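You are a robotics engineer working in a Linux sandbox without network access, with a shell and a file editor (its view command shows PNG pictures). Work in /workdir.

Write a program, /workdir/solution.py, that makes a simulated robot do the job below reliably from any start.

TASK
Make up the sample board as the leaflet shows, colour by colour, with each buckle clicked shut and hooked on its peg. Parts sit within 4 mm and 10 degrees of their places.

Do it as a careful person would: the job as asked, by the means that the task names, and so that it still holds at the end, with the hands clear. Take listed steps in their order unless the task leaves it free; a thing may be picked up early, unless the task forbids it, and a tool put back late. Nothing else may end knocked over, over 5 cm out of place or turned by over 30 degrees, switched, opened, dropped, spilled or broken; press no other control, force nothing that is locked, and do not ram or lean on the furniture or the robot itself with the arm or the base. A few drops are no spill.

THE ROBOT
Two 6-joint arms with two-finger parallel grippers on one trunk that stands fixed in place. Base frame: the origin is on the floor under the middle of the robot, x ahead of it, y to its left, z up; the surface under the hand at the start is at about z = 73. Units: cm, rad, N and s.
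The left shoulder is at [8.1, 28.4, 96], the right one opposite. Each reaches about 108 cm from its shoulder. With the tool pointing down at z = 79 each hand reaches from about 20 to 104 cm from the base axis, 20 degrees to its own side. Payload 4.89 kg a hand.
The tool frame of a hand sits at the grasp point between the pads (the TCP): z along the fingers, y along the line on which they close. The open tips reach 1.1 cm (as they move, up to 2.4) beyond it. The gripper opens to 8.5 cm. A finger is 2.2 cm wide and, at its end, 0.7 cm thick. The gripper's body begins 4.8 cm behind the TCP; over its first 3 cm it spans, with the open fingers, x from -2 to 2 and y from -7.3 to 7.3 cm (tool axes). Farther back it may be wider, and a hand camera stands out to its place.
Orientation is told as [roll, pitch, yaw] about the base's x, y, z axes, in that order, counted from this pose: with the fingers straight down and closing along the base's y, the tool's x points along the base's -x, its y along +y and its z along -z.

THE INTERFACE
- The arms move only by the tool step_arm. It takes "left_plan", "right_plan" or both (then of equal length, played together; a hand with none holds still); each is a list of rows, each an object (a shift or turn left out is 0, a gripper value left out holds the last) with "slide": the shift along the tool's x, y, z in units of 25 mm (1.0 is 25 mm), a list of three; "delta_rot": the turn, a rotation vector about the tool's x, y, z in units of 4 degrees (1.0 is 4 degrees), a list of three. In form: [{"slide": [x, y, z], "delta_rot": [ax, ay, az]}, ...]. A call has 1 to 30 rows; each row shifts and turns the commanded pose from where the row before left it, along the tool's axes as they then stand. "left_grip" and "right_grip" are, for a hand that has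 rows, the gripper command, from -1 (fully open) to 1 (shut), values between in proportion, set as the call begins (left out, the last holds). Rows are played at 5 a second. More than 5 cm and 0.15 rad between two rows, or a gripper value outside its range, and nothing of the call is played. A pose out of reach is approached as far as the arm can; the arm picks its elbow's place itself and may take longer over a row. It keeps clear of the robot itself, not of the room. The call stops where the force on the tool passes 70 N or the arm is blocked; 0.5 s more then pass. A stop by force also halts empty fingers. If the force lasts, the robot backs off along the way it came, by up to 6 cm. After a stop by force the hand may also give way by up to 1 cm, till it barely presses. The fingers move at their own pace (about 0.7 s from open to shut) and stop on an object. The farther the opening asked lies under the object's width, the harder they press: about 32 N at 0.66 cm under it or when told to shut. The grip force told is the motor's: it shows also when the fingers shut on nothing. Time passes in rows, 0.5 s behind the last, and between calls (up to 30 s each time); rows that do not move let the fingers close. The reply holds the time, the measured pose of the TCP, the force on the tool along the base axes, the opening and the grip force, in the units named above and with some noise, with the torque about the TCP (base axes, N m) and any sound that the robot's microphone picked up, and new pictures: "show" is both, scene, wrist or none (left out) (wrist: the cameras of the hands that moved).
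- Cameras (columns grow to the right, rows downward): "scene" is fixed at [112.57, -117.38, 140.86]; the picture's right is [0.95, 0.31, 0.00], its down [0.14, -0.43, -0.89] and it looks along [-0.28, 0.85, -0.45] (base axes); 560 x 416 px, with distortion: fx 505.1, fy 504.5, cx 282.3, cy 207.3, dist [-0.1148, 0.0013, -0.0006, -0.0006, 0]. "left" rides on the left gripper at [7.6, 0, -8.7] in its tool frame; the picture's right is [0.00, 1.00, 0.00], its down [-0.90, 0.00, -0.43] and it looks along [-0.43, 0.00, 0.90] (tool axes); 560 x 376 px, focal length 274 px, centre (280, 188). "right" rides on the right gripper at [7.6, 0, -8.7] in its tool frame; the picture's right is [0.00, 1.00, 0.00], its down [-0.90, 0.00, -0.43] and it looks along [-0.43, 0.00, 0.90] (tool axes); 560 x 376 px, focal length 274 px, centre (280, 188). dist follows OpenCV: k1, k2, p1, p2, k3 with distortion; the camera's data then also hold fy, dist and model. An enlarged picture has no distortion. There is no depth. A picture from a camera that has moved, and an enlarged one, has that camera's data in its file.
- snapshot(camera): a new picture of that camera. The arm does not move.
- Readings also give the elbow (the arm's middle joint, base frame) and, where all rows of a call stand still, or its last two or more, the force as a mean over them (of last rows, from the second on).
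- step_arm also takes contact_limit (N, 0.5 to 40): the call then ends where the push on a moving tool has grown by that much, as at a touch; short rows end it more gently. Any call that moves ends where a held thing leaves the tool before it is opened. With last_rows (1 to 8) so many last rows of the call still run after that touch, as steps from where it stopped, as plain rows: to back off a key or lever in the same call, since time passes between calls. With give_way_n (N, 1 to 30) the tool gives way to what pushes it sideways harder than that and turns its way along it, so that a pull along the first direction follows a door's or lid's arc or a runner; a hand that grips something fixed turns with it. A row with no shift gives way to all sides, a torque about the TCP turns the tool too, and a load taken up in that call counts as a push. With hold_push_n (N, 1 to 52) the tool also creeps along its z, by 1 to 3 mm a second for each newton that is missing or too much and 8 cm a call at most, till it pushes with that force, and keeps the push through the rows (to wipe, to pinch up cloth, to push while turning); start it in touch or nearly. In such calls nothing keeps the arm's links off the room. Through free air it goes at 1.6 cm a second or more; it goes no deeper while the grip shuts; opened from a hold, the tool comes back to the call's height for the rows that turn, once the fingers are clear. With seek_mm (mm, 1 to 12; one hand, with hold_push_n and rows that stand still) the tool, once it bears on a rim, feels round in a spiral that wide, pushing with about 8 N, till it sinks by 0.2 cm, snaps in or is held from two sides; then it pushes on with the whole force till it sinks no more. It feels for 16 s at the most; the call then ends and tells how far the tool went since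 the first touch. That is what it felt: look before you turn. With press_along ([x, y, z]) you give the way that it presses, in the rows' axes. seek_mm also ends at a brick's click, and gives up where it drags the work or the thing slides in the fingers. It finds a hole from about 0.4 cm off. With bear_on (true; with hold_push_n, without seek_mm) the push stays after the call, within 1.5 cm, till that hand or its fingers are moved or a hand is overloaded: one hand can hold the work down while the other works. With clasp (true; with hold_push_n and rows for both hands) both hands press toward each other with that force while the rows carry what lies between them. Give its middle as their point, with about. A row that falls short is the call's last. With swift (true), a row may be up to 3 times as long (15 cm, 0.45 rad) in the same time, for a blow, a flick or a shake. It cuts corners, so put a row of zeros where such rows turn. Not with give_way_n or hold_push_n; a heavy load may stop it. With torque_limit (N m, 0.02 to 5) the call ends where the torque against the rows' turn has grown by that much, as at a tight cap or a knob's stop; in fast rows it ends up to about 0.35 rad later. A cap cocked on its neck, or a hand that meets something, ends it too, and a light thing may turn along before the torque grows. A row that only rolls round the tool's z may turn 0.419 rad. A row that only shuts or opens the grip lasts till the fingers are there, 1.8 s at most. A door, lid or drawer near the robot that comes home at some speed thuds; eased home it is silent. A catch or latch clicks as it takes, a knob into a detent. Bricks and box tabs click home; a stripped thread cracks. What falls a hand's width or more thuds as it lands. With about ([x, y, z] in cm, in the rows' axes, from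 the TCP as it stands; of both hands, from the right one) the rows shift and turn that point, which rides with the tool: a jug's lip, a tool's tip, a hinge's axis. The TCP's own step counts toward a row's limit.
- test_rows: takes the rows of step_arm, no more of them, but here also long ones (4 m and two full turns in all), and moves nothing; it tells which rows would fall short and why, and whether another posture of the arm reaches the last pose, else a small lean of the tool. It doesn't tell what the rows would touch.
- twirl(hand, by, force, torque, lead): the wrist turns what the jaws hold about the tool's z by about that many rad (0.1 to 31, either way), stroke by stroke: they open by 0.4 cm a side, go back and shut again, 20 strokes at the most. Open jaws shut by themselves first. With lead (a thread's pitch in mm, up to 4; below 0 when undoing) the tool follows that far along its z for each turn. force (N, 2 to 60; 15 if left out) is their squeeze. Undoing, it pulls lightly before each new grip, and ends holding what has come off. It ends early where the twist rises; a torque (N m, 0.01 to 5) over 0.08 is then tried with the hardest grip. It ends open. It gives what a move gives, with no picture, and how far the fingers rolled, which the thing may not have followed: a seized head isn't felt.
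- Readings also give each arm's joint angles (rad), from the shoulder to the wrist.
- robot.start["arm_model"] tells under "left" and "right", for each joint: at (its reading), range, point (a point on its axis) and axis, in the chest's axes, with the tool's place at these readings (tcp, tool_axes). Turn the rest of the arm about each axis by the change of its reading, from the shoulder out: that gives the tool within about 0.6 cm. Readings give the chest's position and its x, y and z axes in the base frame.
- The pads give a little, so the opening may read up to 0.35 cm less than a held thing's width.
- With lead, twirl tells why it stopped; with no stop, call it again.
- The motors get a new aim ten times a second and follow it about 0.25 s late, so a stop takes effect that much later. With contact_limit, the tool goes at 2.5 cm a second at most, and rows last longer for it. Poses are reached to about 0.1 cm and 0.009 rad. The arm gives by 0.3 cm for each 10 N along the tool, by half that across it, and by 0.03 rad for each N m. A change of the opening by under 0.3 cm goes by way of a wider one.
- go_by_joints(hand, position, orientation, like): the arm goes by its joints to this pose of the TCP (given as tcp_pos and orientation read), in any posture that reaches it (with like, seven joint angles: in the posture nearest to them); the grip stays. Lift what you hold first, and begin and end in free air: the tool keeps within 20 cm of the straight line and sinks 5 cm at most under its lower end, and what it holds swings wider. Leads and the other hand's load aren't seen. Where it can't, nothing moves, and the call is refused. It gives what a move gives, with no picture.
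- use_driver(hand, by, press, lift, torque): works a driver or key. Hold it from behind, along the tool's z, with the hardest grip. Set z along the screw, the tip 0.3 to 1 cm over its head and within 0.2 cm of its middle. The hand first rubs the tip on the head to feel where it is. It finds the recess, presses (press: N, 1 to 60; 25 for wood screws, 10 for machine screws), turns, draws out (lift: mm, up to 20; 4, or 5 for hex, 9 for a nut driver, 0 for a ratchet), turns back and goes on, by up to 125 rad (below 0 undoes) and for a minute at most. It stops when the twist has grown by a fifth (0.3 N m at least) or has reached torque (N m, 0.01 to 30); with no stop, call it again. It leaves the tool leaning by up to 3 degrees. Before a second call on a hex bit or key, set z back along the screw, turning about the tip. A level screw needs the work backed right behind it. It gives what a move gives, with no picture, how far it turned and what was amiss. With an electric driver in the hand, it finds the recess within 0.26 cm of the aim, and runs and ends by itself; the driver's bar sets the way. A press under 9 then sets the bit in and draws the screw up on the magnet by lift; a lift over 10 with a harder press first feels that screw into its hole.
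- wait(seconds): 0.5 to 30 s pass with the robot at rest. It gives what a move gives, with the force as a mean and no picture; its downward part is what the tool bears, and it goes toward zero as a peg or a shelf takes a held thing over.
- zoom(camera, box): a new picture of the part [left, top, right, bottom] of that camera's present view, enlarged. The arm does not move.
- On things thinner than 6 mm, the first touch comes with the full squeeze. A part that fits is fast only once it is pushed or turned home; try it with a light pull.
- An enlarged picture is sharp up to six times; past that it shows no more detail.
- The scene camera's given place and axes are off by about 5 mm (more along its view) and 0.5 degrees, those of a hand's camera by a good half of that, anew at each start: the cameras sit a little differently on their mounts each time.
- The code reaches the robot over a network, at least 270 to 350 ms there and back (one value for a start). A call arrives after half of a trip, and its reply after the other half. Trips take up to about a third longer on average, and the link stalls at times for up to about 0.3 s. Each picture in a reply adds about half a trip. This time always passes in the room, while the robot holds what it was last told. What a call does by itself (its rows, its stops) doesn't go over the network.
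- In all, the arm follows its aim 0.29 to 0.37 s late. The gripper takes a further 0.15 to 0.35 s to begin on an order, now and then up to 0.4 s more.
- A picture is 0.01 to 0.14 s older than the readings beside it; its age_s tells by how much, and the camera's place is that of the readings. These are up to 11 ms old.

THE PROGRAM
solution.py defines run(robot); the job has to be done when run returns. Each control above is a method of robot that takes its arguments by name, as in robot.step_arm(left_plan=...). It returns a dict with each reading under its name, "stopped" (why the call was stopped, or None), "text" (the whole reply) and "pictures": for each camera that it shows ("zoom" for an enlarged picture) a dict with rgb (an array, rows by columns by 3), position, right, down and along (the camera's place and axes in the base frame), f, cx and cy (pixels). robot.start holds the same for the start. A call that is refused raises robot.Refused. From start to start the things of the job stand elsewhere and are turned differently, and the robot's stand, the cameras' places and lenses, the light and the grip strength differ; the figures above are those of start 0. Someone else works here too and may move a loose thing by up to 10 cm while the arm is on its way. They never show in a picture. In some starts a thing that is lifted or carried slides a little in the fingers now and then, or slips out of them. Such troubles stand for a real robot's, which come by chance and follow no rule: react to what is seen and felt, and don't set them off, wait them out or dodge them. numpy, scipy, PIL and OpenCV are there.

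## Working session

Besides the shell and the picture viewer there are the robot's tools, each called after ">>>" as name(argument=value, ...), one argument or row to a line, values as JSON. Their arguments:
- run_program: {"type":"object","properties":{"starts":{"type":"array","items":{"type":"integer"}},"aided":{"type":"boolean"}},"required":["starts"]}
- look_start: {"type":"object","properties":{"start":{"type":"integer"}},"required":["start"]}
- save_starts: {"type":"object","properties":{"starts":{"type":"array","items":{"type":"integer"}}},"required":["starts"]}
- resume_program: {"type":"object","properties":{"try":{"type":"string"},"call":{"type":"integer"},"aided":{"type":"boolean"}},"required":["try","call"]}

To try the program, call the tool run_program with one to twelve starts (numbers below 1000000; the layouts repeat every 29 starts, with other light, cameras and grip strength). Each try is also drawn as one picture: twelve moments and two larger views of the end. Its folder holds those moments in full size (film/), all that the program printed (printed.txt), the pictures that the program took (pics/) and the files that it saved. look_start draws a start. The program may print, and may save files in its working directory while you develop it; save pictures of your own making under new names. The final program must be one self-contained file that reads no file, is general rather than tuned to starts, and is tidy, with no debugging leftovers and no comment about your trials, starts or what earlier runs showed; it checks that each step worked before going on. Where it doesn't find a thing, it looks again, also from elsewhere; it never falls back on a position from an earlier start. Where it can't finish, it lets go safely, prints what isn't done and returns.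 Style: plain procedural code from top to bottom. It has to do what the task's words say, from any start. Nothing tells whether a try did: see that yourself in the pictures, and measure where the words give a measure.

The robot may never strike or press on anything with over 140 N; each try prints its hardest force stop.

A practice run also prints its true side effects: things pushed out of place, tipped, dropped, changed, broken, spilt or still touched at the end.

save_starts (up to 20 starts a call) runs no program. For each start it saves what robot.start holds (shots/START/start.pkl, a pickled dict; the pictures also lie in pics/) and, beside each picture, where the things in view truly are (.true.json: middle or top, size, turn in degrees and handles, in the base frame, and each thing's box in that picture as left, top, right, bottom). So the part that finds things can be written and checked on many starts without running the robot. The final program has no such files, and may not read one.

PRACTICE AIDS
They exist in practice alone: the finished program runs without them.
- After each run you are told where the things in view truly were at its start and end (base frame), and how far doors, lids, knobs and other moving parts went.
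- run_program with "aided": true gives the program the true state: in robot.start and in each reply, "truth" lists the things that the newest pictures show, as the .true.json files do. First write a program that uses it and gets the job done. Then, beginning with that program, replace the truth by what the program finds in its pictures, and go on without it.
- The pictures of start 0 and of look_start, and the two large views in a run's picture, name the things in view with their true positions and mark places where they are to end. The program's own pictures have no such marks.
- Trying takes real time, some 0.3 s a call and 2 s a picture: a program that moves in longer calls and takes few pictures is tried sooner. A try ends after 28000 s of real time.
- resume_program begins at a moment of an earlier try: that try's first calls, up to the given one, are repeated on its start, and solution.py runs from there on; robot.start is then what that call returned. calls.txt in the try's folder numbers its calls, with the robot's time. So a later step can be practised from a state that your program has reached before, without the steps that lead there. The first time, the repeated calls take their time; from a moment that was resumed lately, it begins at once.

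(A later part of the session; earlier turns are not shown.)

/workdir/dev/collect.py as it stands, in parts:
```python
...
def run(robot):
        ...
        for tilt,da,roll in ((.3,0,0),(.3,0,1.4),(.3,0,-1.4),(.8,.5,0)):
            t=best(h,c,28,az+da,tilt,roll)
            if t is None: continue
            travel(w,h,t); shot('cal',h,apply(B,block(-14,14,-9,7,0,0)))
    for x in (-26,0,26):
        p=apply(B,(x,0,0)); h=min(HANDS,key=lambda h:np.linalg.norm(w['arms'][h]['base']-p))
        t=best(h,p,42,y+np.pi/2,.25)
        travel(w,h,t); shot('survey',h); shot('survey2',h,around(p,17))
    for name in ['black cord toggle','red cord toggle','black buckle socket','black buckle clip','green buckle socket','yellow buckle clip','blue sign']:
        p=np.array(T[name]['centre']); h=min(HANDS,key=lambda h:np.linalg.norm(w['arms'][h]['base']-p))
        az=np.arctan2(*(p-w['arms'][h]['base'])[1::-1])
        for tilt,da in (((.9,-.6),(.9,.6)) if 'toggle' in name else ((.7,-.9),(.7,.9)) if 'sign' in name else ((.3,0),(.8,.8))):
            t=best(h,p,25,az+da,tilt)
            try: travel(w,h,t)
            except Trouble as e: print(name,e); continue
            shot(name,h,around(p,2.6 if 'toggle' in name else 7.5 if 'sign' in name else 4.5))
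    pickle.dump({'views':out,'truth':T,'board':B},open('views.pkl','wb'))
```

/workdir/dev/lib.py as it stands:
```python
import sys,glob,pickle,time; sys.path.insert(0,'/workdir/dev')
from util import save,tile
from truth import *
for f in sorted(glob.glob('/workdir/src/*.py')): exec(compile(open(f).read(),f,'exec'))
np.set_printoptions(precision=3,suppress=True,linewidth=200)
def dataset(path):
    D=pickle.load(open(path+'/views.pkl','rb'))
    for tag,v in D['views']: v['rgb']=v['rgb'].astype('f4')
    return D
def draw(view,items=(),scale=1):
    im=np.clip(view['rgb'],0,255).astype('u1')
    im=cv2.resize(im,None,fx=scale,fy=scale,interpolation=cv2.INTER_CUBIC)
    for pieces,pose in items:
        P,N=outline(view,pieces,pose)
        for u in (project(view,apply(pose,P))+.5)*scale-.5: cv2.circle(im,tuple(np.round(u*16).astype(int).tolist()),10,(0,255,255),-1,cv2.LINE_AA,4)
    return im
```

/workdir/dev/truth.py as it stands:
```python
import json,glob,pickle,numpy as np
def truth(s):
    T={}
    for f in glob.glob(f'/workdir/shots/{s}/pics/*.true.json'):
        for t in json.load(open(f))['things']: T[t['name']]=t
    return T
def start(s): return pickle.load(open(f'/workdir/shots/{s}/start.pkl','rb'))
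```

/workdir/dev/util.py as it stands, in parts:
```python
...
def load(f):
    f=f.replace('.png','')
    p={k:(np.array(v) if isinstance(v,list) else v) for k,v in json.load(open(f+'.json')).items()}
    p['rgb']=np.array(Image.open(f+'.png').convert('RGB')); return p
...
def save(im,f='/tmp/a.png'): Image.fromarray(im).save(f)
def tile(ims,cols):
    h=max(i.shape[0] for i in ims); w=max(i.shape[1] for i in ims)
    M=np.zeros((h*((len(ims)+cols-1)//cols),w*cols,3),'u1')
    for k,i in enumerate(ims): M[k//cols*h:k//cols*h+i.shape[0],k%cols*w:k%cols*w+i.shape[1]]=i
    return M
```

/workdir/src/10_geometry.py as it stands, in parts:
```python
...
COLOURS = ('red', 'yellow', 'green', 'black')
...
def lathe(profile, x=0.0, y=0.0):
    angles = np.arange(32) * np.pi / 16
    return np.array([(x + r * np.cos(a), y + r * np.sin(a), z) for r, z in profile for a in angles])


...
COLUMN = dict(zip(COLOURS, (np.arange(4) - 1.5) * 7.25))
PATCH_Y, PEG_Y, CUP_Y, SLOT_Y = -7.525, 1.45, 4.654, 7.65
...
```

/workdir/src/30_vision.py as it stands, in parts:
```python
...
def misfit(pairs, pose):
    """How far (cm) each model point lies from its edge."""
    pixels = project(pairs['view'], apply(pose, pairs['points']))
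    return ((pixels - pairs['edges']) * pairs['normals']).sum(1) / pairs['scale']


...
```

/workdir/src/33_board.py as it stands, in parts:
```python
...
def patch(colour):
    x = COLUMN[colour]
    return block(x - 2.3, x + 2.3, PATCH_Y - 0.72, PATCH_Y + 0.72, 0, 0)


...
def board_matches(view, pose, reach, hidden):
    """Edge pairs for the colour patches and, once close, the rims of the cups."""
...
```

View /tmp/a.png

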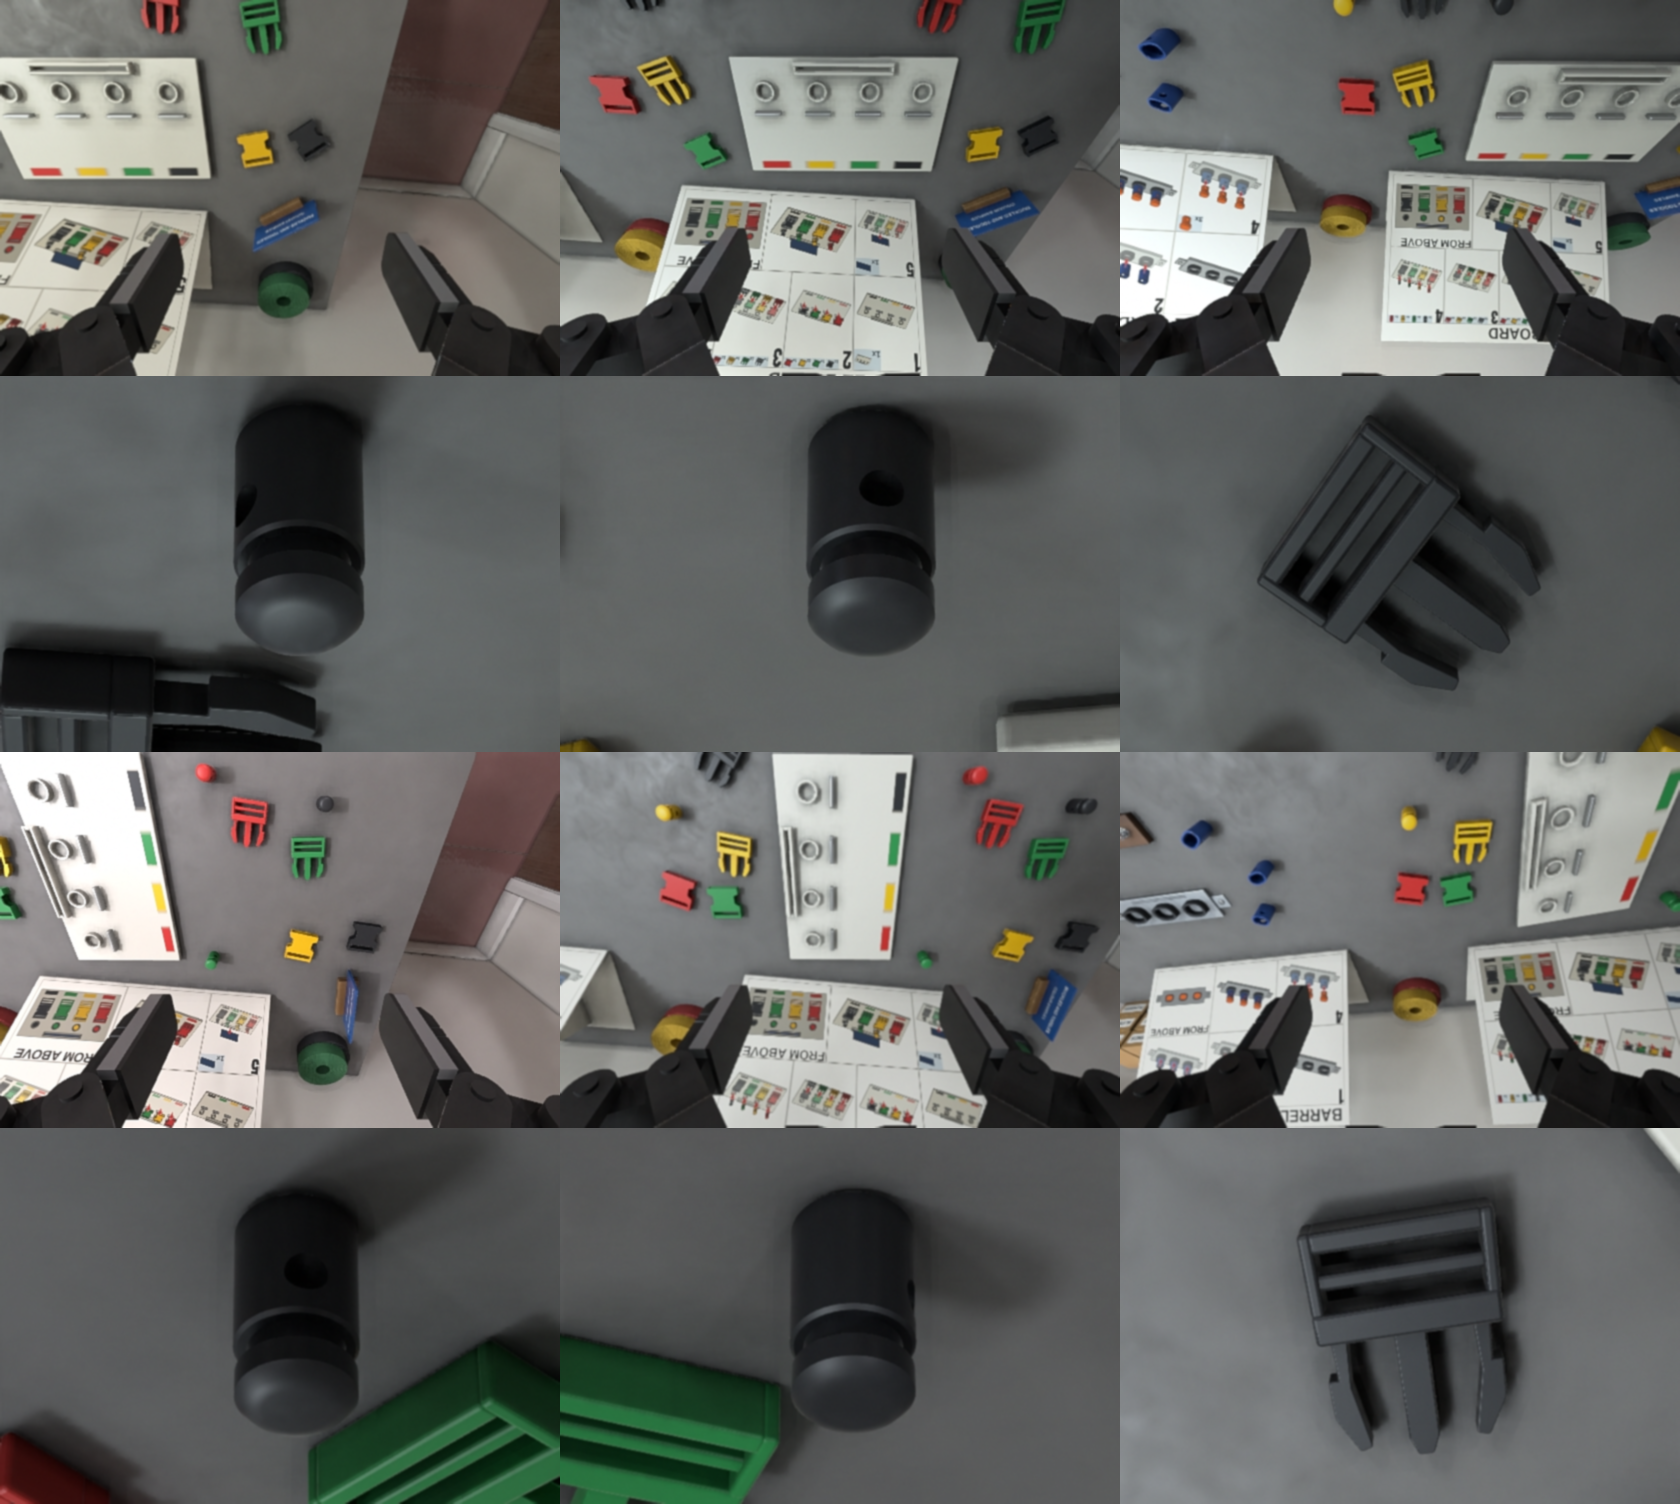

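```bash
cd /workdir; python3 - <<'E'
exec(open('/workdir/dev/lib.py').read())
ims=[]
for s in (3,19,10,12,17):
    D=pickle.load(open(f'/tmp/D{s}.pkl','rb')); w=D['w']
    print(s,[ (v['hand'][0],round(v['f'])) for t,v in D['views'] if t=='survey'])
    for t,v in D['views']:
        if t=='cal':
            M=board_matches(v,w['board'],.1,v['hidden'])
            print('   ',v['hand'],'%.1f'%M[0]['scale'],*['| %.3f %.3f'%(np.median(misfit(m,w['board'])[m['found']]),np.median(abs(misfit(m,w['board'])[m['found']]))) for m in M],end='')
    print()
    if s in (17,):
        V=[v for t,v in D['views'] if t=='cal']
        for v in (V[0],V[5],V[7]): ims.append(draw(v,[([patch(c) for c in COLOURS]+[lathe([(1.334, 0.86)], x, CUP_Y) for x in COLUMN.values()],w['board'])]))
    if s in (3,12,17): ims+=[draw(v) for t,v in D['views'] if t=='blue sign']
save(tile(ims,3))
E
```

```text
3 [('l', 274), ('l', 274), ('l', 274)]
    right 21.2 | -0.003 0.042 | 0.001 0.028    right 16.2 | 0.004 0.006 | -0.006 0.016    right 15.8 | -0.001 0.007 | -0.010 0.013    right 20.9 | 0.009 0.011 | -0.023 0.025    left 16.0 | 0.002 0.012 | -0.009 0.022    left 19.2 | 0.003 0.006 | -0.008 0.015    left 16.4 | 0.004 0.005 | -0.002 0.011    left 23.0 | -0.004 0.036 | -0.007 0.017
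19 [('l', 274), ('r', 274), ('r', 274)]
    left 19.9 | 0.007 0.016 | -0.007 0.016    left 15.3 | -0.065 0.068 | -0.013 0.076    left 13.8 | 0.003 0.018 | -0.007 0.056    left 17.7 | 0.002 0.009 | -0.015 0.029    right 19.0 | -0.003 0.008 | -0.008 0.020    right 14.7 | -0.003 0.005 | -0.012 0.012    right 15.2 | -0.016 0.017 | -0.002 0.019    right 21.5 | -0.004 0.008 | -0.008 0.020
10 [('l', 274), ('r', 274), ('r', 274)]
    left 16.9 | 0.005 0.011 | -0.011 0.012    left 16.9 | 0.006 0.007 | -0.004 0.013    left 17.1 | 0.055 0.060 | -0.002 0.061    left 16.1 | 0.004 0.028 | -0.000 0.042    right 14.4 | 0.009 0.010 | -0.005 0.015    right 12.1 | 0.025 0.059 | -0.007 0.055    right 12.9 | 0.061 0.068 | -0.013 0.072    right 11.0 | 0.018 0.020 | -0.015 0.018
12 [('l', 274), ('r', 274), ('r', 274)]
    left 17.3 | 0.011 0.023 | -0.006 0.050    left 19.4 | -0.005 0.010 | 0.013 0.067    left 15.3 | 0.025 0.050 | -0.002 0.070    left 22.3 | -0.012 0.040 | 0.029 0.056    right 18.3 | -0.004 0.005 | -0.001 0.018    right 15.2 | -0.003 0.005 | -0.006 0.020    right 14.2 | 0.004 0.016 | -0.020 0.024    right 17.9 | -0.001 0.006 | -0.023 0.029
17 [('l', 274), ('r', 274), ('r', 274)]
    left 21.6 | -0.002 0.003 | -0.004 0.053    left 20.2 | -0.012 0.012 | -0.007 0.064    left 18.1 | 0.002 0.051 | 0.045 0.088    left 23.4 | -0.003 0.014 | -0.003 0.062    right 17.5 | 0.006 0.007 | -0.016 0.017    right 13.7 | 0.013 0.014 | -0.020 0.026    right 14.6 | 0.016 0.018 | -0.025 0.025    right 15.4 | 0.008 0.009 | -0.016 0.020
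```

View /tmp/a.png

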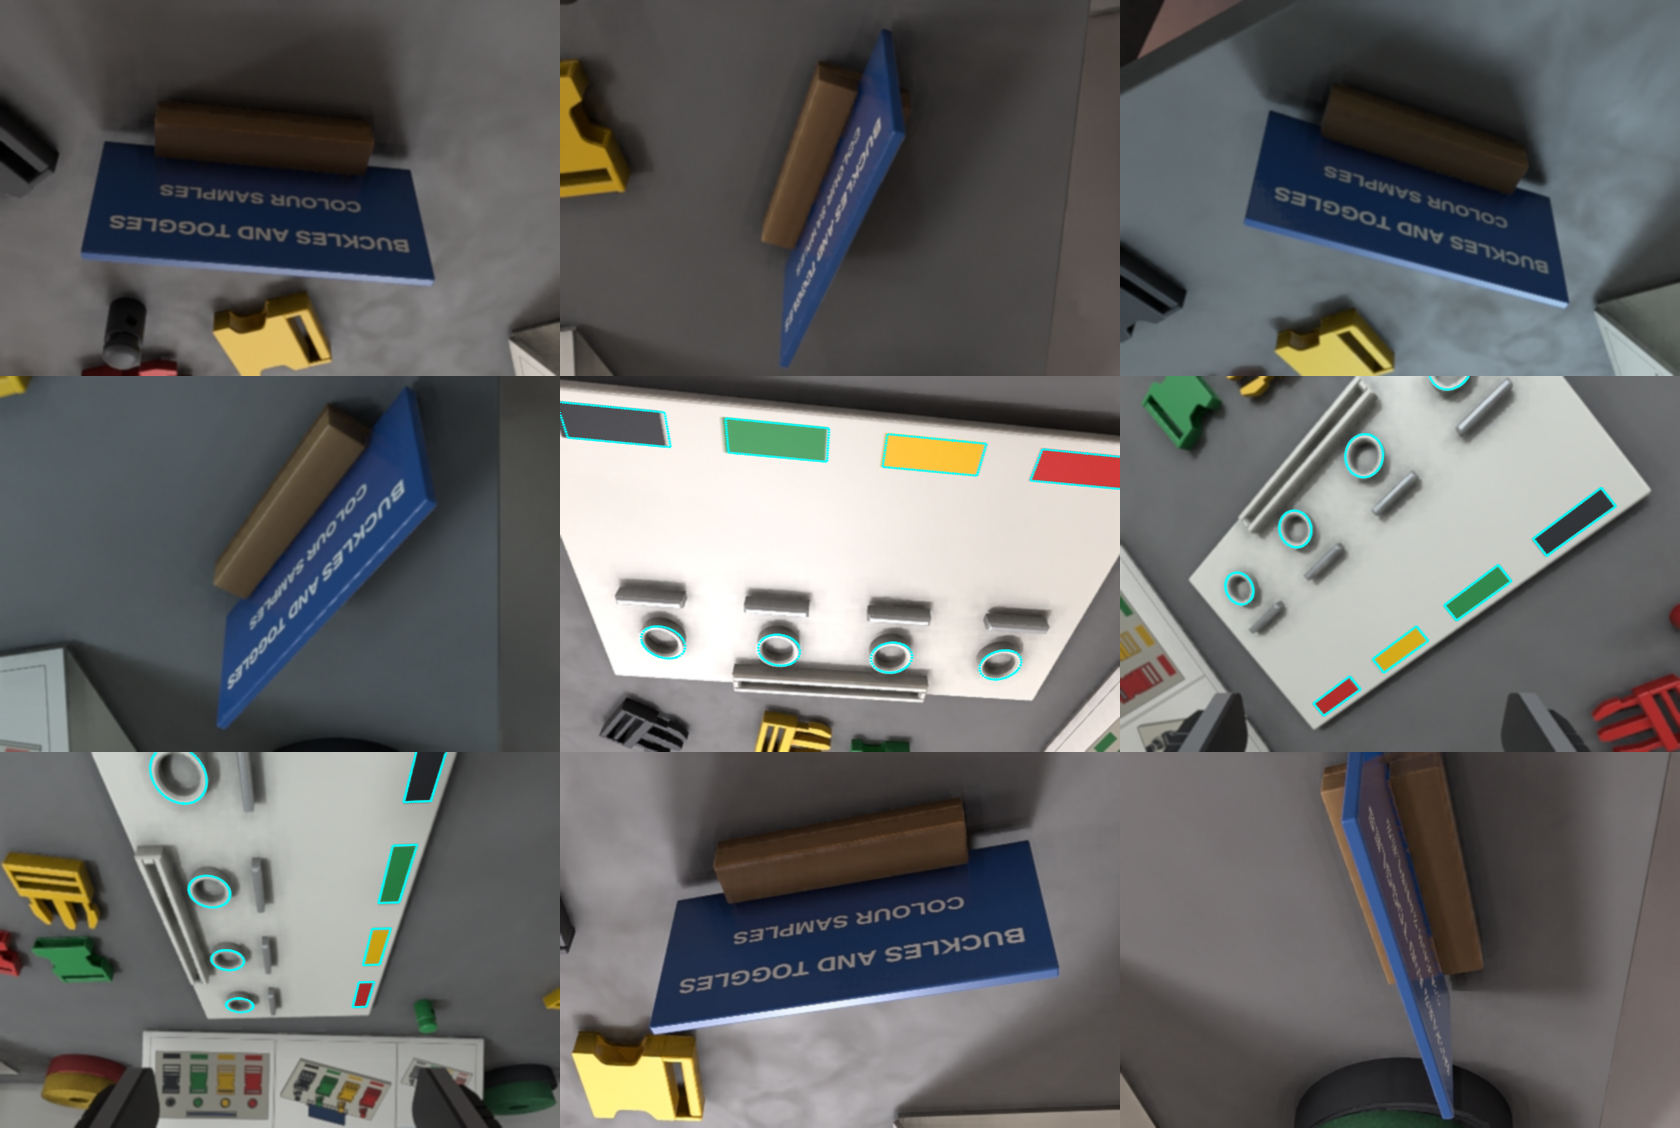

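```bash
cd /workdir; ls; ls src dev runs; wc -l src/*; cat src/10_geometry.py src/20_arm.py
```

```text
dev
pics
runs
shots
solution.py
src
start0
dev:
base.py
build.py
collect.py
fitboard.py
lib.py
mont.py
reach.py
reach2.py
truth.py
util.py

runs:
002_start1
004_start4
005_start4
006_start1
007_start1
008_start1
009_start1
010_start1
010_start10
010_start12
010_start17
010_start19
010_start3

src:
10_geometry.py
20_arm.py
25_motion.py
30_vision.py
33_board.py
40_plan.py
  153 src/10_geometry.py
   81 src/20_arm.py
  138 src/25_motion.py
  154 src/30_vision.py
  118 src/33_board.py
   24 src/40_plan.py
  668 total
"""Makes up the sample board: sockets, clips, toggles, then the sign. Units: cm, rad, N."""
import itertools

import cv2
import numpy as np
from scipy import ndimage
from scipy.spatial.transform import Rotation

HANDS = ('left', 'right')
COLOURS = ('red', 'yellow', 'green', 'black')
TABLE = 73.0
X, Y, Z = np.eye(3)


# ---------------------------------------------------------------- poses (4 x 4 matrices)

def shift(x=0.0, y=0.0, z=0.0):
    pose = np.eye(4)
    pose[:3, 3] = x, y, z
    return pose


def turn(vector):
    pose = np.eye(4)
    pose[:3, :3] = cv2.Rodrigues(np.array(vector, float))[0]
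    return pose


def rotvec(matrix):
    return Rotation.from_matrix(matrix[:3, :3]).as_rotvec()


def inv(pose):
    return np.linalg.inv(pose)


def apply(pose, points):
    return np.asarray(points, float) @ pose[:3, :3].T + pose[:3, 3]


def nudged(pose, step):
    """The pose shifted by step[:3] and turned by step[3:] in its own axes."""
    return pose @ shift(*step[:3]) @ turn(step[3:])


def standing(x, y, z, yaw):
    return shift(x, y, z) @ turn(Z * yaw)


def yaw_of(pose):
    return np.arctan2(pose[1, 0], pose[0, 0])


def raised(pose, height):
    return shift(z=height) @ pose


def wrap(angle):
    return (angle + np.pi) % (2 * np.pi) - np.pi


def gap(a, b):
    """Distance and angle between two poses."""
    return np.linalg.norm(a[:3, 3] - b[:3, 3]), np.linalg.norm(rotvec(inv(a) @ b))


DOWN = turn(Y * np.pi)


# ---------------------------------------------------------------- shapes (unions of convex pieces)

def prism(outline, z0, z1):
    return np.array([(x, y, z) for x, y in outline for z in (z0, z1)], float)


def block(x0, x1, y0, y1, z0, z1):
    return prism(itertools.product((x0, x1), (y0, y1)), z0, z1)


def across(half, z0, z1):
    """A prism that is symmetric in x, from the right half of its outline."""
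    return prism(half + [(-x, y) for x, y in half], z0, z1)


def mirrored(piece):
    return [piece, piece * [-1, 1, 1]]


def lathe(profile, x=0.0, y=0.0):
    angles = np.arange(32) * np.pi / 16
    return np.array([(x + r * np.cos(a), y + r * np.sin(a), z) for r, z in profile for a in angles])


# Parts: x across, y toward the back of the board, z up from the underside.
SHAPES = {
    'socket': [across([(2.3, -2.5), (2.3, -1.6), (1.7, -1.3)], 0, 1.3),
               block(-1.6, 1.6, -1.6, 0.42, 0, 1.3),
               across([(1.7, 0.1), (2.3, 0.42), (2.3, 1.27)], 0, 1.3),
               *mirrored(block(1.95, 2.3, 1.2, 2.5, 0, 1.3)),
               block(-2, 2, 1.97, 2.5, 0.15, 1.15)],
    'clip': [block(-2.3, 2.3, -1.05, -0.25, 0, 1.3),
             *mirrored(block(1.95, 2.3, -3, -1, 0, 1.3)),
             block(-2, 2, -1.97, -1.55, 0.3, 1.0),
             block(-2, 2, -3, -2.5, 0, 1.3),
             across([(0.4, -0.3), (0.4, 2.5), (0.17, 3.0)], 0.25, 1.05),
             *mirrored(prism([(1.58, -0.3), (1.95, -0.3), (1.95, 0.9), (1.66, 0.9)], 0.25, 1.05)),
             *mirrored(prism([(1.66, 0.72), (2.23, 0.72), (2.23, 1.7), (1.7, 2.68), (1.38, 2.62)], 0.25, 1.05))],
    'toggle': [lathe([(0.92, 0), (0.92, 2.2)]), lathe([(0.7, 2.2), (0.7, 2.6)]),
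               lathe([(0.92, 2.6), (0.92, 3.0), (0.6, 3.27), (0.2, 3.39)])],
    'sign': [block(-6, 6, -0.2, 0.2, 0, 6)],
    'rest': [block(-4, 4, -1.8, 1.8, -0.5, 0.9)],
}
WIDTH = {'socket': 4.6, 'clip': 4.6, 'toggle': 1.85, 'sign': 0.4}

# The board: origin in the middle of its top face, y toward the sign's slot.
BOARD_HEIGHT = 1.21
COLUMN = dict(zip(COLOURS, (np.arange(4) - 1.5) * 7.25))
PATCH_Y, PEG_Y, CUP_Y, SLOT_Y = -7.525, 1.45, 4.654, 7.65
SEAT_Y = {'socket': PEG_Y - 1.62, 'clip': PEG_Y - 1.62 - 2.25, 'toggle': CUP_Y, 'sign': SLOT_Y}
FITTINGS = [block(-6.55, 6.55, SLOT_Y - 0.72, SLOT_Y + 0.72, 0, 1.2),
            *[block(x - 1.86, x + 1.86, PEG_Y - 0.25, PEG_Y + 0.25, 0, 1.2) for x in COLUMN.values()],
            *[lathe([(1.35, 0), (1.35, 0.85)], x, CUP_Y) for x in COLUMN.values()]]
SLAB = block(-15, 15, -8.8, 8.8, -BOARD_HEIGHT, 0)
LEAFLET_LEAN = 0.47


def seat(part):
    """Where a part belongs, in the board's frame."""
    colour, kind = part
    return shift(COLUMN.get(colour, 0.0), SEAT_Y[kind])


def tip_length(opening):
    return np.interp(opening, [1.7, 3.0, 4.0, 5.14, 6.42, 8.54], [2.42, 2.36, 2.27, 2.10, 1.81, 1.11])


def finger_pieces(opening):
    """Pads, finger backs and linkages in the tool's frame."""
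    tip, half = tip_length(opening), opening / 2
    linkage = np.array([(x, y, z) for x in (-1.7, 1.7) for y, z in
                        ((half + 0.1, tip - 4.0), (half + 1.6, tip - 3.9), (half + 3.7, tip - 4.6),
                         (7.2, -7.6), (1.0, -7.6))])
    pieces = [block(-1.1, 1.1, half, half + 0.75, tip - 3.8, tip),
              block(-0.8, 0.8, half + 0.7, half + 1.4, tip - 4.2, tip - 0.6), linkage]
    return pieces + [piece * [1, -1, 1] for piece in pieces]


def hand_points(opening):
    """Points over the surface of the gripper and its camera, in the tool's frame."""
    pieces = finger_pieces(opening) + [block(-2, 2, -2, 2, -10, -4.7), block(6.4, 9.9, -1.4, 1.4, -11.4, -8.1),
                                       block(-5.6, -3.2, -1.7, 1.7, -11.7, -8), block(3, 7, -0.5, 0.5, -12, -9.5)]
    points = [a + (b - a) * t for piece in pieces for a, b in itertools.combinations(piece, 2) for t in (1 / 3, 2 / 3)]
    return np.vstack(pieces + points + [lathe([(4, z) for z in (-10, -13, -16, -19)])[::2]])


# ---------------------------------------------------------------- reach and clearance

def read_arm(model, chest):
    points = np.array(model['point']) + chest
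    hinge, tcp = np.array(model['axis'][1]), np.array(model['tcp']) + chest
    flat = points - np.outer(points @ hinge, hinge)
    return {'base': points[0], 'side': (tcp - points[0]) @ hinge,
            'upper': np.linalg.norm(flat[3] - flat[1]), 'fore': np.linalg.norm(flat[4] - flat[3]),
            'wrist': abs((points[6] - points[5]) @ model['axis'][5]),
            'tool': abs((points[5] - tcp) @ model['axis'][6])}


def posture(arm, tool):
    """Elbow bend, wrist roll and joint centres for a tool pose, or None where it is out of reach."""
    along = tool[:3, 2]
    wrist = tool[:3, 3] - arm['tool'] * along
    dx, dy = (wrist - arm['base'])[:2]
    if np.hypot(dx, dy) < 25:
        return None
    heading = np.arctan2(dy, dx) - np.arcsin(arm['side'] / np.hypot(dx, dy))
    ahead, hinge = np.array([np.cos(heading), np.sin(heading), 0]), np.array([-np.sin(heading), np.cos(heading), 0])
    if abs(along @ hinge) > 0.9:
        return None
    link = np.cross(along, hinge) / np.sqrt(1 - (along @ hinge) ** 2)
    knuckle = wrist - arm['wrist'] * link
    end = knuckle - arm['side'] * hinge - arm['base']
    span, a, b = np.linalg.norm(end), arm['upper'], arm['fore']
    bend = np.arccos(np.clip((span ** 2 - a * a - b * b) / (2 * a * b), -1, 1))
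    if not 0.2 < bend < 2.55:
        return None
    rise = np.arctan2(end[2], end @ ahead) + np.arcsin(b * np.sin(bend) / span)
    elbow = a * (np.cos(rise) * ahead + np.sin(rise) * Z)
    forearm = [arm['base'] + end + (elbow - end) * t for t in (0, 0.15, 0.3, 0.5, 0.75, 1)]
    return {'bend': bend, 'roll': np.arctan2(link @ tool[:3, 1], -link @ tool[:3, 0]),
            'joints': np.array([wrist, knuckle, knuckle - arm['side'] * hinge / 2] + forearm)}


def box(pose, points):
    """An obstacle: the box round some points that are given in the pose's frame."""
    low, high = points.min(0), points.max(0)
    return inv(pose @ shift(*(low + high) / 2)), (high - low) / 2


def distance(points, boxes):
    """The least distance from the points to the boxes; below 0 inside."""
    least = np.inf
    centre = points.mean(0)
    radius = np.linalg.norm(points - centre, axis=1).max()
    for inverse, half in boxes:
        if np.linalg.norm(np.maximum(abs(apply(inverse, centre)) - half, 0)) - radius < least:
            out = abs(apply(inverse, points)) - half
            least = min(least, (np.linalg.norm(np.maximum(out, 0), axis=1) + np.minimum(out.max(1), 0)).min())
    return least


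def obstacles(world, without=None):
    """Boxes round all that is known to stand on the table."""
    boxes = [box(pose, np.vstack(SHAPES[part[1]])) for part, pose in world['parts'].items() if part != without]
    if 'rest' in world:
        boxes.append(box(world['rest'], SHAPES['rest'][0]))
    if 'board' in world:
        boxes += [box(world['board'], piece) for piece in [SLAB] + FITTINGS]
    if 'leaflet' in world:
        boxes.append(box(world['leaflet'] @ turn(-X * LEAFLET_LEAN), block(-23, 23, -0.3, 10, 0, 31)))
        boxes.append(box(world['leaflet'], block(-100, 100, 16, 60, 0, 8)))
        boxes.append(box(world['leaflet'], block(-100, 100, 24, 60, 0, 80)))
    return boxes


def room(world, hand, tool, points, boxes):
    """Clearance of the hand (its points) and the arm at a tool pose, and the posture; -inf where out of reach."""
    state = posture(world['arms'][hand], tool)
    if state is None or abs(state['roll']) > 2.9:
        return -np.inf, None
    placed = apply(tool, points)
    body = placed[points[:, 2] < -4]
    joints = state['joints']
    return min(distance(placed, boxes), distance(body, boxes) - 0.6, body[:, 2].min() - TABLE - 1,
               distance(joints, boxes) - 6.5, joints[:, 2].min() - TABLE - 7), state
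```

```bash
cd /workdir; cat src/25_motion.py src/30_vision.py
```

```text
# ---------------------------------------------------------------- moving

class Trouble(Exception):
    """A step did not work as meant."""


def tool_pose(world, hand):
    reply = world['reply']
    tilt = turn(Rotation.from_euler('xyz', reply[hand + '_orientation']).as_rotvec())
    return shift(*reply[hand + '_tcp_pos']) @ tilt @ DOWN


def opening_of(world, hand):
    return world['reply'][hand + '_gripper_width']


def step_arm(world, hand, rows, **options):
    world['reply'] = world['robot'].step_arm(**{hand + '_plan': rows}, **options)
    return world['reply']


def row_between(a, b):
    """The row that leads from one pose to the next; turns finer than the arm resolves are left out."""
    step = inv(a) @ b
    return {'slide': (step[:3, 3] / 2.5).tolist(), 'delta_rot': (rotvec(step) / np.radians(4)).tolist()}


def line(start, end, stride):
    """Poses along the straight way, without the first."""
    length, angle = gap(start, end)
    count = int(max(1, np.ceil(length / stride), np.ceil(angle / 0.1)))
    move, spin = end[:3, 3] - start[:3, 3], rotvec(inv(start) @ end)
    return [shift(*move * k / count) @ start @ turn(spin * k / count) for k in range(1, count + 1)]


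def follow(world, hand, poses, touch=None):
    """Moves through the poses. With touch (N) it stops at a contact, and returns whether it met one."""
    poses = [tool_pose(world, hand)] + poses
    rows = [row_between(a, b) for a, b in zip(poses, poses[1:])] + [{}, {}]
    for first in range(0, len(rows), 30):
        reply = step_arm(world, hand, rows[first:first + 30], **({'contact_limit': touch} if touch else {}))
        if reply['stopped']:
            if touch and 'as much as was asked' in reply['stopped']:
                return True
            raise Trouble(reply['stopped'])
    if gap(tool_pose(world, hand), poses[-1])[0] > 1.5 or gap(tool_pose(world, hand), poses[-1])[1] > 0.1:
        raise Trouble('the %s hand fell short of its goal' % hand)
    return False


def slide(world, hand, goal, stride=2.0, touch=None):
    return follow(world, hand, line(tool_pose(world, hand), goal, stride), touch)


def settle(world, hand, goal, tolerance=0.06):
    """Corrects in small steps till the hand is at the goal."""
    for _ in range(6):
        now = tool_pose(world, hand)
        length, angle = gap(now, goal)
        if length < tolerance and angle < 0.009:
            break
        slide(world, hand, goal if angle >= 0.009 else shift(*(goal - now)[:3, 3]) @ now, 0.5)


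def set_fingers(world, hand, opening):
    command = float(np.clip(1 - opening / 4.27, -1, 1))
    step_arm(world, hand, [{}], **{hand + '_grip': command})
    step_arm(world, hand, [{}, {}])
    return opening_of(world, hand)


def lean_and_spin(arm, tool):
    """Splits an orientation into a lean from the vertical and a spin that follows the wrist's range."""
    axis = np.cross(-Z, tool[:3, 2])
    lean = axis * np.arccos(np.clip(-tool[2, 2], -1, 1)) / max(np.linalg.norm(axis), 1e-9)
    spin = yaw_of(turn(-lean) @ tool @ DOWN)
    state = posture(arm, tool)
    dx, dy = (tool[:3, 3] - arm['base'])[:2]
    near = np.arctan2(dy, dx) + (state['roll'] if state else 0)
    return lean, near + wrap(spin - near)


def sweep(arm, start, end):
    """Poses from start to end that never roll the wrist through its stop."""
    (lean0, spin0), (lean1, spin1) = lean_and_spin(arm, start), lean_and_spin(arm, end)
    move = end[:3, 3] - start[:3, 3]
    angle = np.linalg.norm(lean1 - lean0) + abs(spin1 - spin0)
    count = int(max(1, np.ceil(np.linalg.norm(move) / 3), np.ceil(angle / 0.13)))
    return [shift(*start[:3, 3] + move * t) @ turn(lean0 + (lean1 - lean0) * t)
            @ turn(Z * (spin0 + (spin1 - spin0) * t)) @ DOWN for t in np.arange(1, count + 1) / count]


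def other_arm(world, hand):
    """Boxes round the arm that rests."""
    other = HANDS[hand == 'left']
    tool = tool_pose(world, other)
    state = posture(world['arms'][other], tool)
    return [box(tool, block(-7, 11, -8, 8, -29, 3))] + [box(shift(*joint), block(-7, 7, -7, 7, -7, 7))
                                                        for joint in (state['joints'] if state else [])]


def route(world, hand, goal, load=None):
    """A low, clear way to the goal: up, across and down. load holds the points of a carried part."""
    arm, start = world['arms'][hand], tool_pose(world, hand)
    points = hand_points(opening_of(world, hand))
    points = points if load is None else np.vstack([points, load])
    boxes = obstacles(world) + other_arm(world, hand)
    ends = [room(world, hand, pose, points, boxes)[0] for pose in (start, goal)]
    need = min([2.0] + [end - 0.1 for end in ends if end > -np.inf])

    def corner(pose, height, inward):
        toward = (arm['base'] - pose[:3, 3]) * [1, 1, 0]
        return shift(*toward / np.linalg.norm(toward) * inward + Z * max(0, height - pose[2, 3])) @ pose

    for height, inward in itertools.product(TABLE + np.array([0, 9, 12, 16, 21, 28, 36]), (0, 3, 8, 16)):
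        stops = [start, corner(start, height, inward), corner(goal, height, inward), goal]
        poses = [pose for a, b in zip(stops, stops[1:]) if max(gap(a, b)) > 0.01 for pose in sweep(arm, a, b)]
        if all(apply(pose, points)[:, 2].min() > TABLE + min(need, 2) and
               room(world, hand, pose, points, boxes)[0] >= need for pose in poses):
            return poses
    raise Trouble('no clear way for the %s hand' % hand)


def park(world, hand):
    base = world['arms'][hand]['base']
    goal = shift(base[0] + 37, base[1], TABLE + 35) @ DOWN
    if gap(tool_pose(world, hand), goal)[0] > 2:
        follow(world, hand, route(world, hand, goal))


def travel(world, hand, goal, load=None):
    """Brings one hand to the goal, with the other out of its way."""
    other = HANDS[hand == 'left']
    if world['held'].get(other) is None:
        park(world, other)
    follow(world, hand, route(world, hand, goal, load))


# ---------------------------------------------------------------- pictures

CAMERA = shift(7.6, 0, -8.7) @ turn(-Y * 0.4458) @ turn(Z * np.pi / 2)
FOCAL, PICTURE = 274, np.array([560, 376])


def make_view(world, hand, picture):
    """A hand camera's picture with the camera's corrected pose and a mask of the fingers."""
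    told = np.eye(4)
    told[:3] = np.column_stack([picture[key] for key in ('right', 'down', 'along', 'position')])
    view = {'hand': hand, 'told': told, 'pose': nudged(told, world['mounts'][hand]), 'f': picture['f'],
            'centre': np.array([picture['cx'], picture['cy']]) - 0.5, 'tool': told @ inv(CAMERA),
            'rgb': cv2.GaussianBlur(np.asarray(picture['rgb'], np.float32), (0, 0), 0.8)}
    fingers = silhouette(view, finger_pieces(opening_of(world, hand)), view['tool'])
    margin = int(view['f'] * (0.012 if world['mounts'][hand].any() else 0.05)) + 2
    view['hidden'] = cv2.dilate(fingers, np.ones((2 * margin + 1,) * 2, np.uint8))
    return view


def project(view, points):
    local = (np.asarray(points) - view['pose'][:3, 3]) @ view['pose'][:3, :3]
    return local[..., :2] / np.maximum(local[..., 2:], 0.5) * view['f'] + view['centre']


def on_level(view, pixel, height):
    """The point at that height which a pixel shows."""
    ray = view['pose'][:3, :3] @ np.append((np.asarray(pixel) - view['centre']) / view['f'], 1)
    return view['pose'][:3, 3] + ray * (height - view['pose'][2, 3]) / min(ray[2], -1e-3)


def pixels_per_cm(view, point):
    return view['f'] / max((point - view['pose'][:3, 3]) @ view['pose'][:3, 2], 1)


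def take_view(world, hand, points=None):
    """A new picture, enlarged round the given points where there are any."""
    if points is None:
        return make_view(world, hand, world['robot'].snapshot(camera=hand)['pictures'][hand])
    pose = nudged(tool_pose(world, hand) @ CAMERA, world['mounts'][hand])
    pixels = np.clip(project({'pose': pose, 'f': FOCAL, 'centre': PICTURE / 2}, points), 0, PICTURE)
    size = PICTURE * np.clip((np.ptp(pixels, axis=0) / PICTURE).max() * 1.05, 1 / 6, 1)
    corner = np.clip((pixels.min(0) + pixels.max(0) - size) / 2, 0, PICTURE - size)
    reply = world['robot'].zoom(camera=hand, box=np.concatenate([corner, corner + size]).round().tolist())
    return make_view(world, hand, reply['pictures']['zoom'])


def around(point, radius):
    return point + radius * np.vstack([np.eye(3), -np.eye(3)])


def sample(image, pixels, outside=0):
    return ndimage.map_coordinates(image, [pixels[..., 1], pixels[..., 0]], order=1, cval=outside, output=float)


def channel(view, colour):
    """An image that is high where the picture shows this colour."""
    if colour not in view:
        red, green, blue = np.moveaxis(view['rgb'], 2, 0)
        if colour == 'black':
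            view[colour] = -0.5 * np.log(view['rgb'].max(2) + 12)
        elif colour == 'white':
            view[colour] = view['rgb'].min(2) / 255
        else:
            high, low = {'red': (red, np.maximum(green, blue)), 'yellow': (np.minimum(red, green), blue),
                         'green': (green, red), 'blue': (blue, red)}[colour]
            view[colour] = (high - low) / (high + low + 16)
    return view[colour]


def silhouette(view, pieces, pose):
    mask = np.zeros(view['rgb'].shape[:2], np.uint8)
    for piece in pieces:
        pixels = np.clip(project(view, apply(pose, piece)), -2e4, 2e4)
        cv2.fillConvexPoly(mask, cv2.convexHull(np.round(pixels * 16).astype(np.int32)), 1, shift=4)
    return mask


def outline(view, pieces, pose, spacing=0.15):
    """Points (in the shape's frame) on the outline that the view shows, with outward normals in the picture."""
    points, normals = [], []
    for piece in pieces:
        pixels = project(view, apply(pose, piece))
        hull = cv2.convexHull(pixels.astype(np.float32), returnPoints=False)[:, 0]
        for a, b in zip(hull, np.roll(hull, -1)):
            run = pixels[b] - pixels[a]
            length = np.linalg.norm(run)
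            count = int(np.ceil(length / pixels_per_cm(view, pose[:3, 3]) / spacing - 0.3))
            for t in (np.arange(count) + 0.5) / max(count, 1):
                points.append(piece[a] + (piece[b] - piece[a]) * t)
                normals.append((run[1] / length, -run[0] / length))
    points, normals = np.reshape(points, (-1, 3)), np.reshape(normals, (-1, 2))
    mask, pixels = silhouette(view, pieces, pose), project(view, apply(pose, points))
    free = sample(mask, pixels + normals * 2.2) + sample(mask, pixels + normals * 3.5) < 0.2
    return points[free], normals[free]


def find_edges(image, pixels, normals, reach):
    """Along each normal, where within reach the image falls most steeply, and by how much."""
    steps = np.arange(-reach - 2, reach + 3)
    spots = pixels[:, None] + normals[:, None] * steps[:, None]
    side = normals[:, None, ::-1] * [1, -1]
    profile = sum(sample(image, spots + side * k, np.nan) for k in (-1, 0, 1)) / 3
    fall = np.nan_to_num(profile[:, :-2] - profile[:, 2:])
    best = np.argmax((fall * np.exp(-0.5 * (steps[1:-1] / reach) ** 2))[:, 1:-1], axis=1) + 1
    before, peak, after = (fall[np.arange(len(best)), best + k] for k in (-1, 0, 1))
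    fine = np.clip((before - after) / np.minimum(before - 2 * peak + after, -1e-9) / 2, -1, 1)
    return steps[1:-1][best] + fine, np.where((peak >= before) & (peak >= after), peak, 0)


def match(view, image, points, normals, pose, reach, hidden):
    """Pairs model points with edges in the image, up to reach (cm) away."""
    pixels, scale = project(view, apply(pose, points)), pixels_per_cm(view, apply(pose, points.mean(0)))
    seen = sample(hidden, pixels, 1) < 0.1
    offsets, strength = find_edges(image, pixels[seen], normals[seen], int(max(2, reach * scale)))
    noise = 0.015 + 0.5 / scale
    return {'view': view, 'points': points[seen], 'normals': normals[seen], 'scale': scale, 'noise': noise,
            'edges': pixels[seen] + normals[seen] * offsets[:, None], 'found': strength > 0.025,
            'spread': max(noise, reach / 3), 'share': seen.mean()}


def misfit(pairs, pose):
    """How far (cm) each model point lies from its edge."""
    pixels = project(pairs['view'], apply(pose, pairs['points']))
    return ((pixels - pairs['edges']) * pairs['normals']).sum(1) / pairs['scale']


def robust_step(matches, residuals, prior, slack):
    """One Gauss-Newton step. residuals(step) lists the misfits; prior is how far the unknowns have strayed."""
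    errors = np.concatenate(residuals(np.zeros(len(slack))))
    slopes = np.column_stack([(np.concatenate(residuals(unit * 1e-4)) - errors) / 1e-4 for unit in np.eye(len(slack))])
    found = np.concatenate([pairs['found'] for pairs in matches])
    spread = np.concatenate([np.full(len(pairs['found']), pairs['spread']) for pairs in matches])
    step = np.zeros(len(slack))
    for _ in range(4):
        weights = found / (spread ** 2 + (errors + slopes @ step) ** 2) / 6
        step = -np.linalg.solve(slopes.T @ (slopes * weights[:, None]) + np.diag(slack ** -2.0),
                                slopes.T @ (errors * weights) + prior / slack ** 2)
    return step


def fit(matcher, guess, slack, reaches):
    """Moves a pose till its model lies on the edges. Returns it with the share of edges that agree."""
    strayed, slack = np.zeros(6), np.array(slack, float)
    for reach in reaches:
        matches = matcher(nudged(guess, strayed), reach)
        if sum(len(pairs['found']) for pairs in matches) < 12:
            return guess, 0.0
        strayed += robust_step(matches, lambda step: [misfit(pairs, nudged(guess, strayed + step))
                                                      for pairs in matches], strayed, slack)
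    pose = nudged(guess, strayed)
    agree = [pairs['found'] & (abs(misfit(pairs, pose)) < 0.035 + 2 * pairs['noise']) for pairs in matches]
    return pose, np.concatenate(agree).mean()
```

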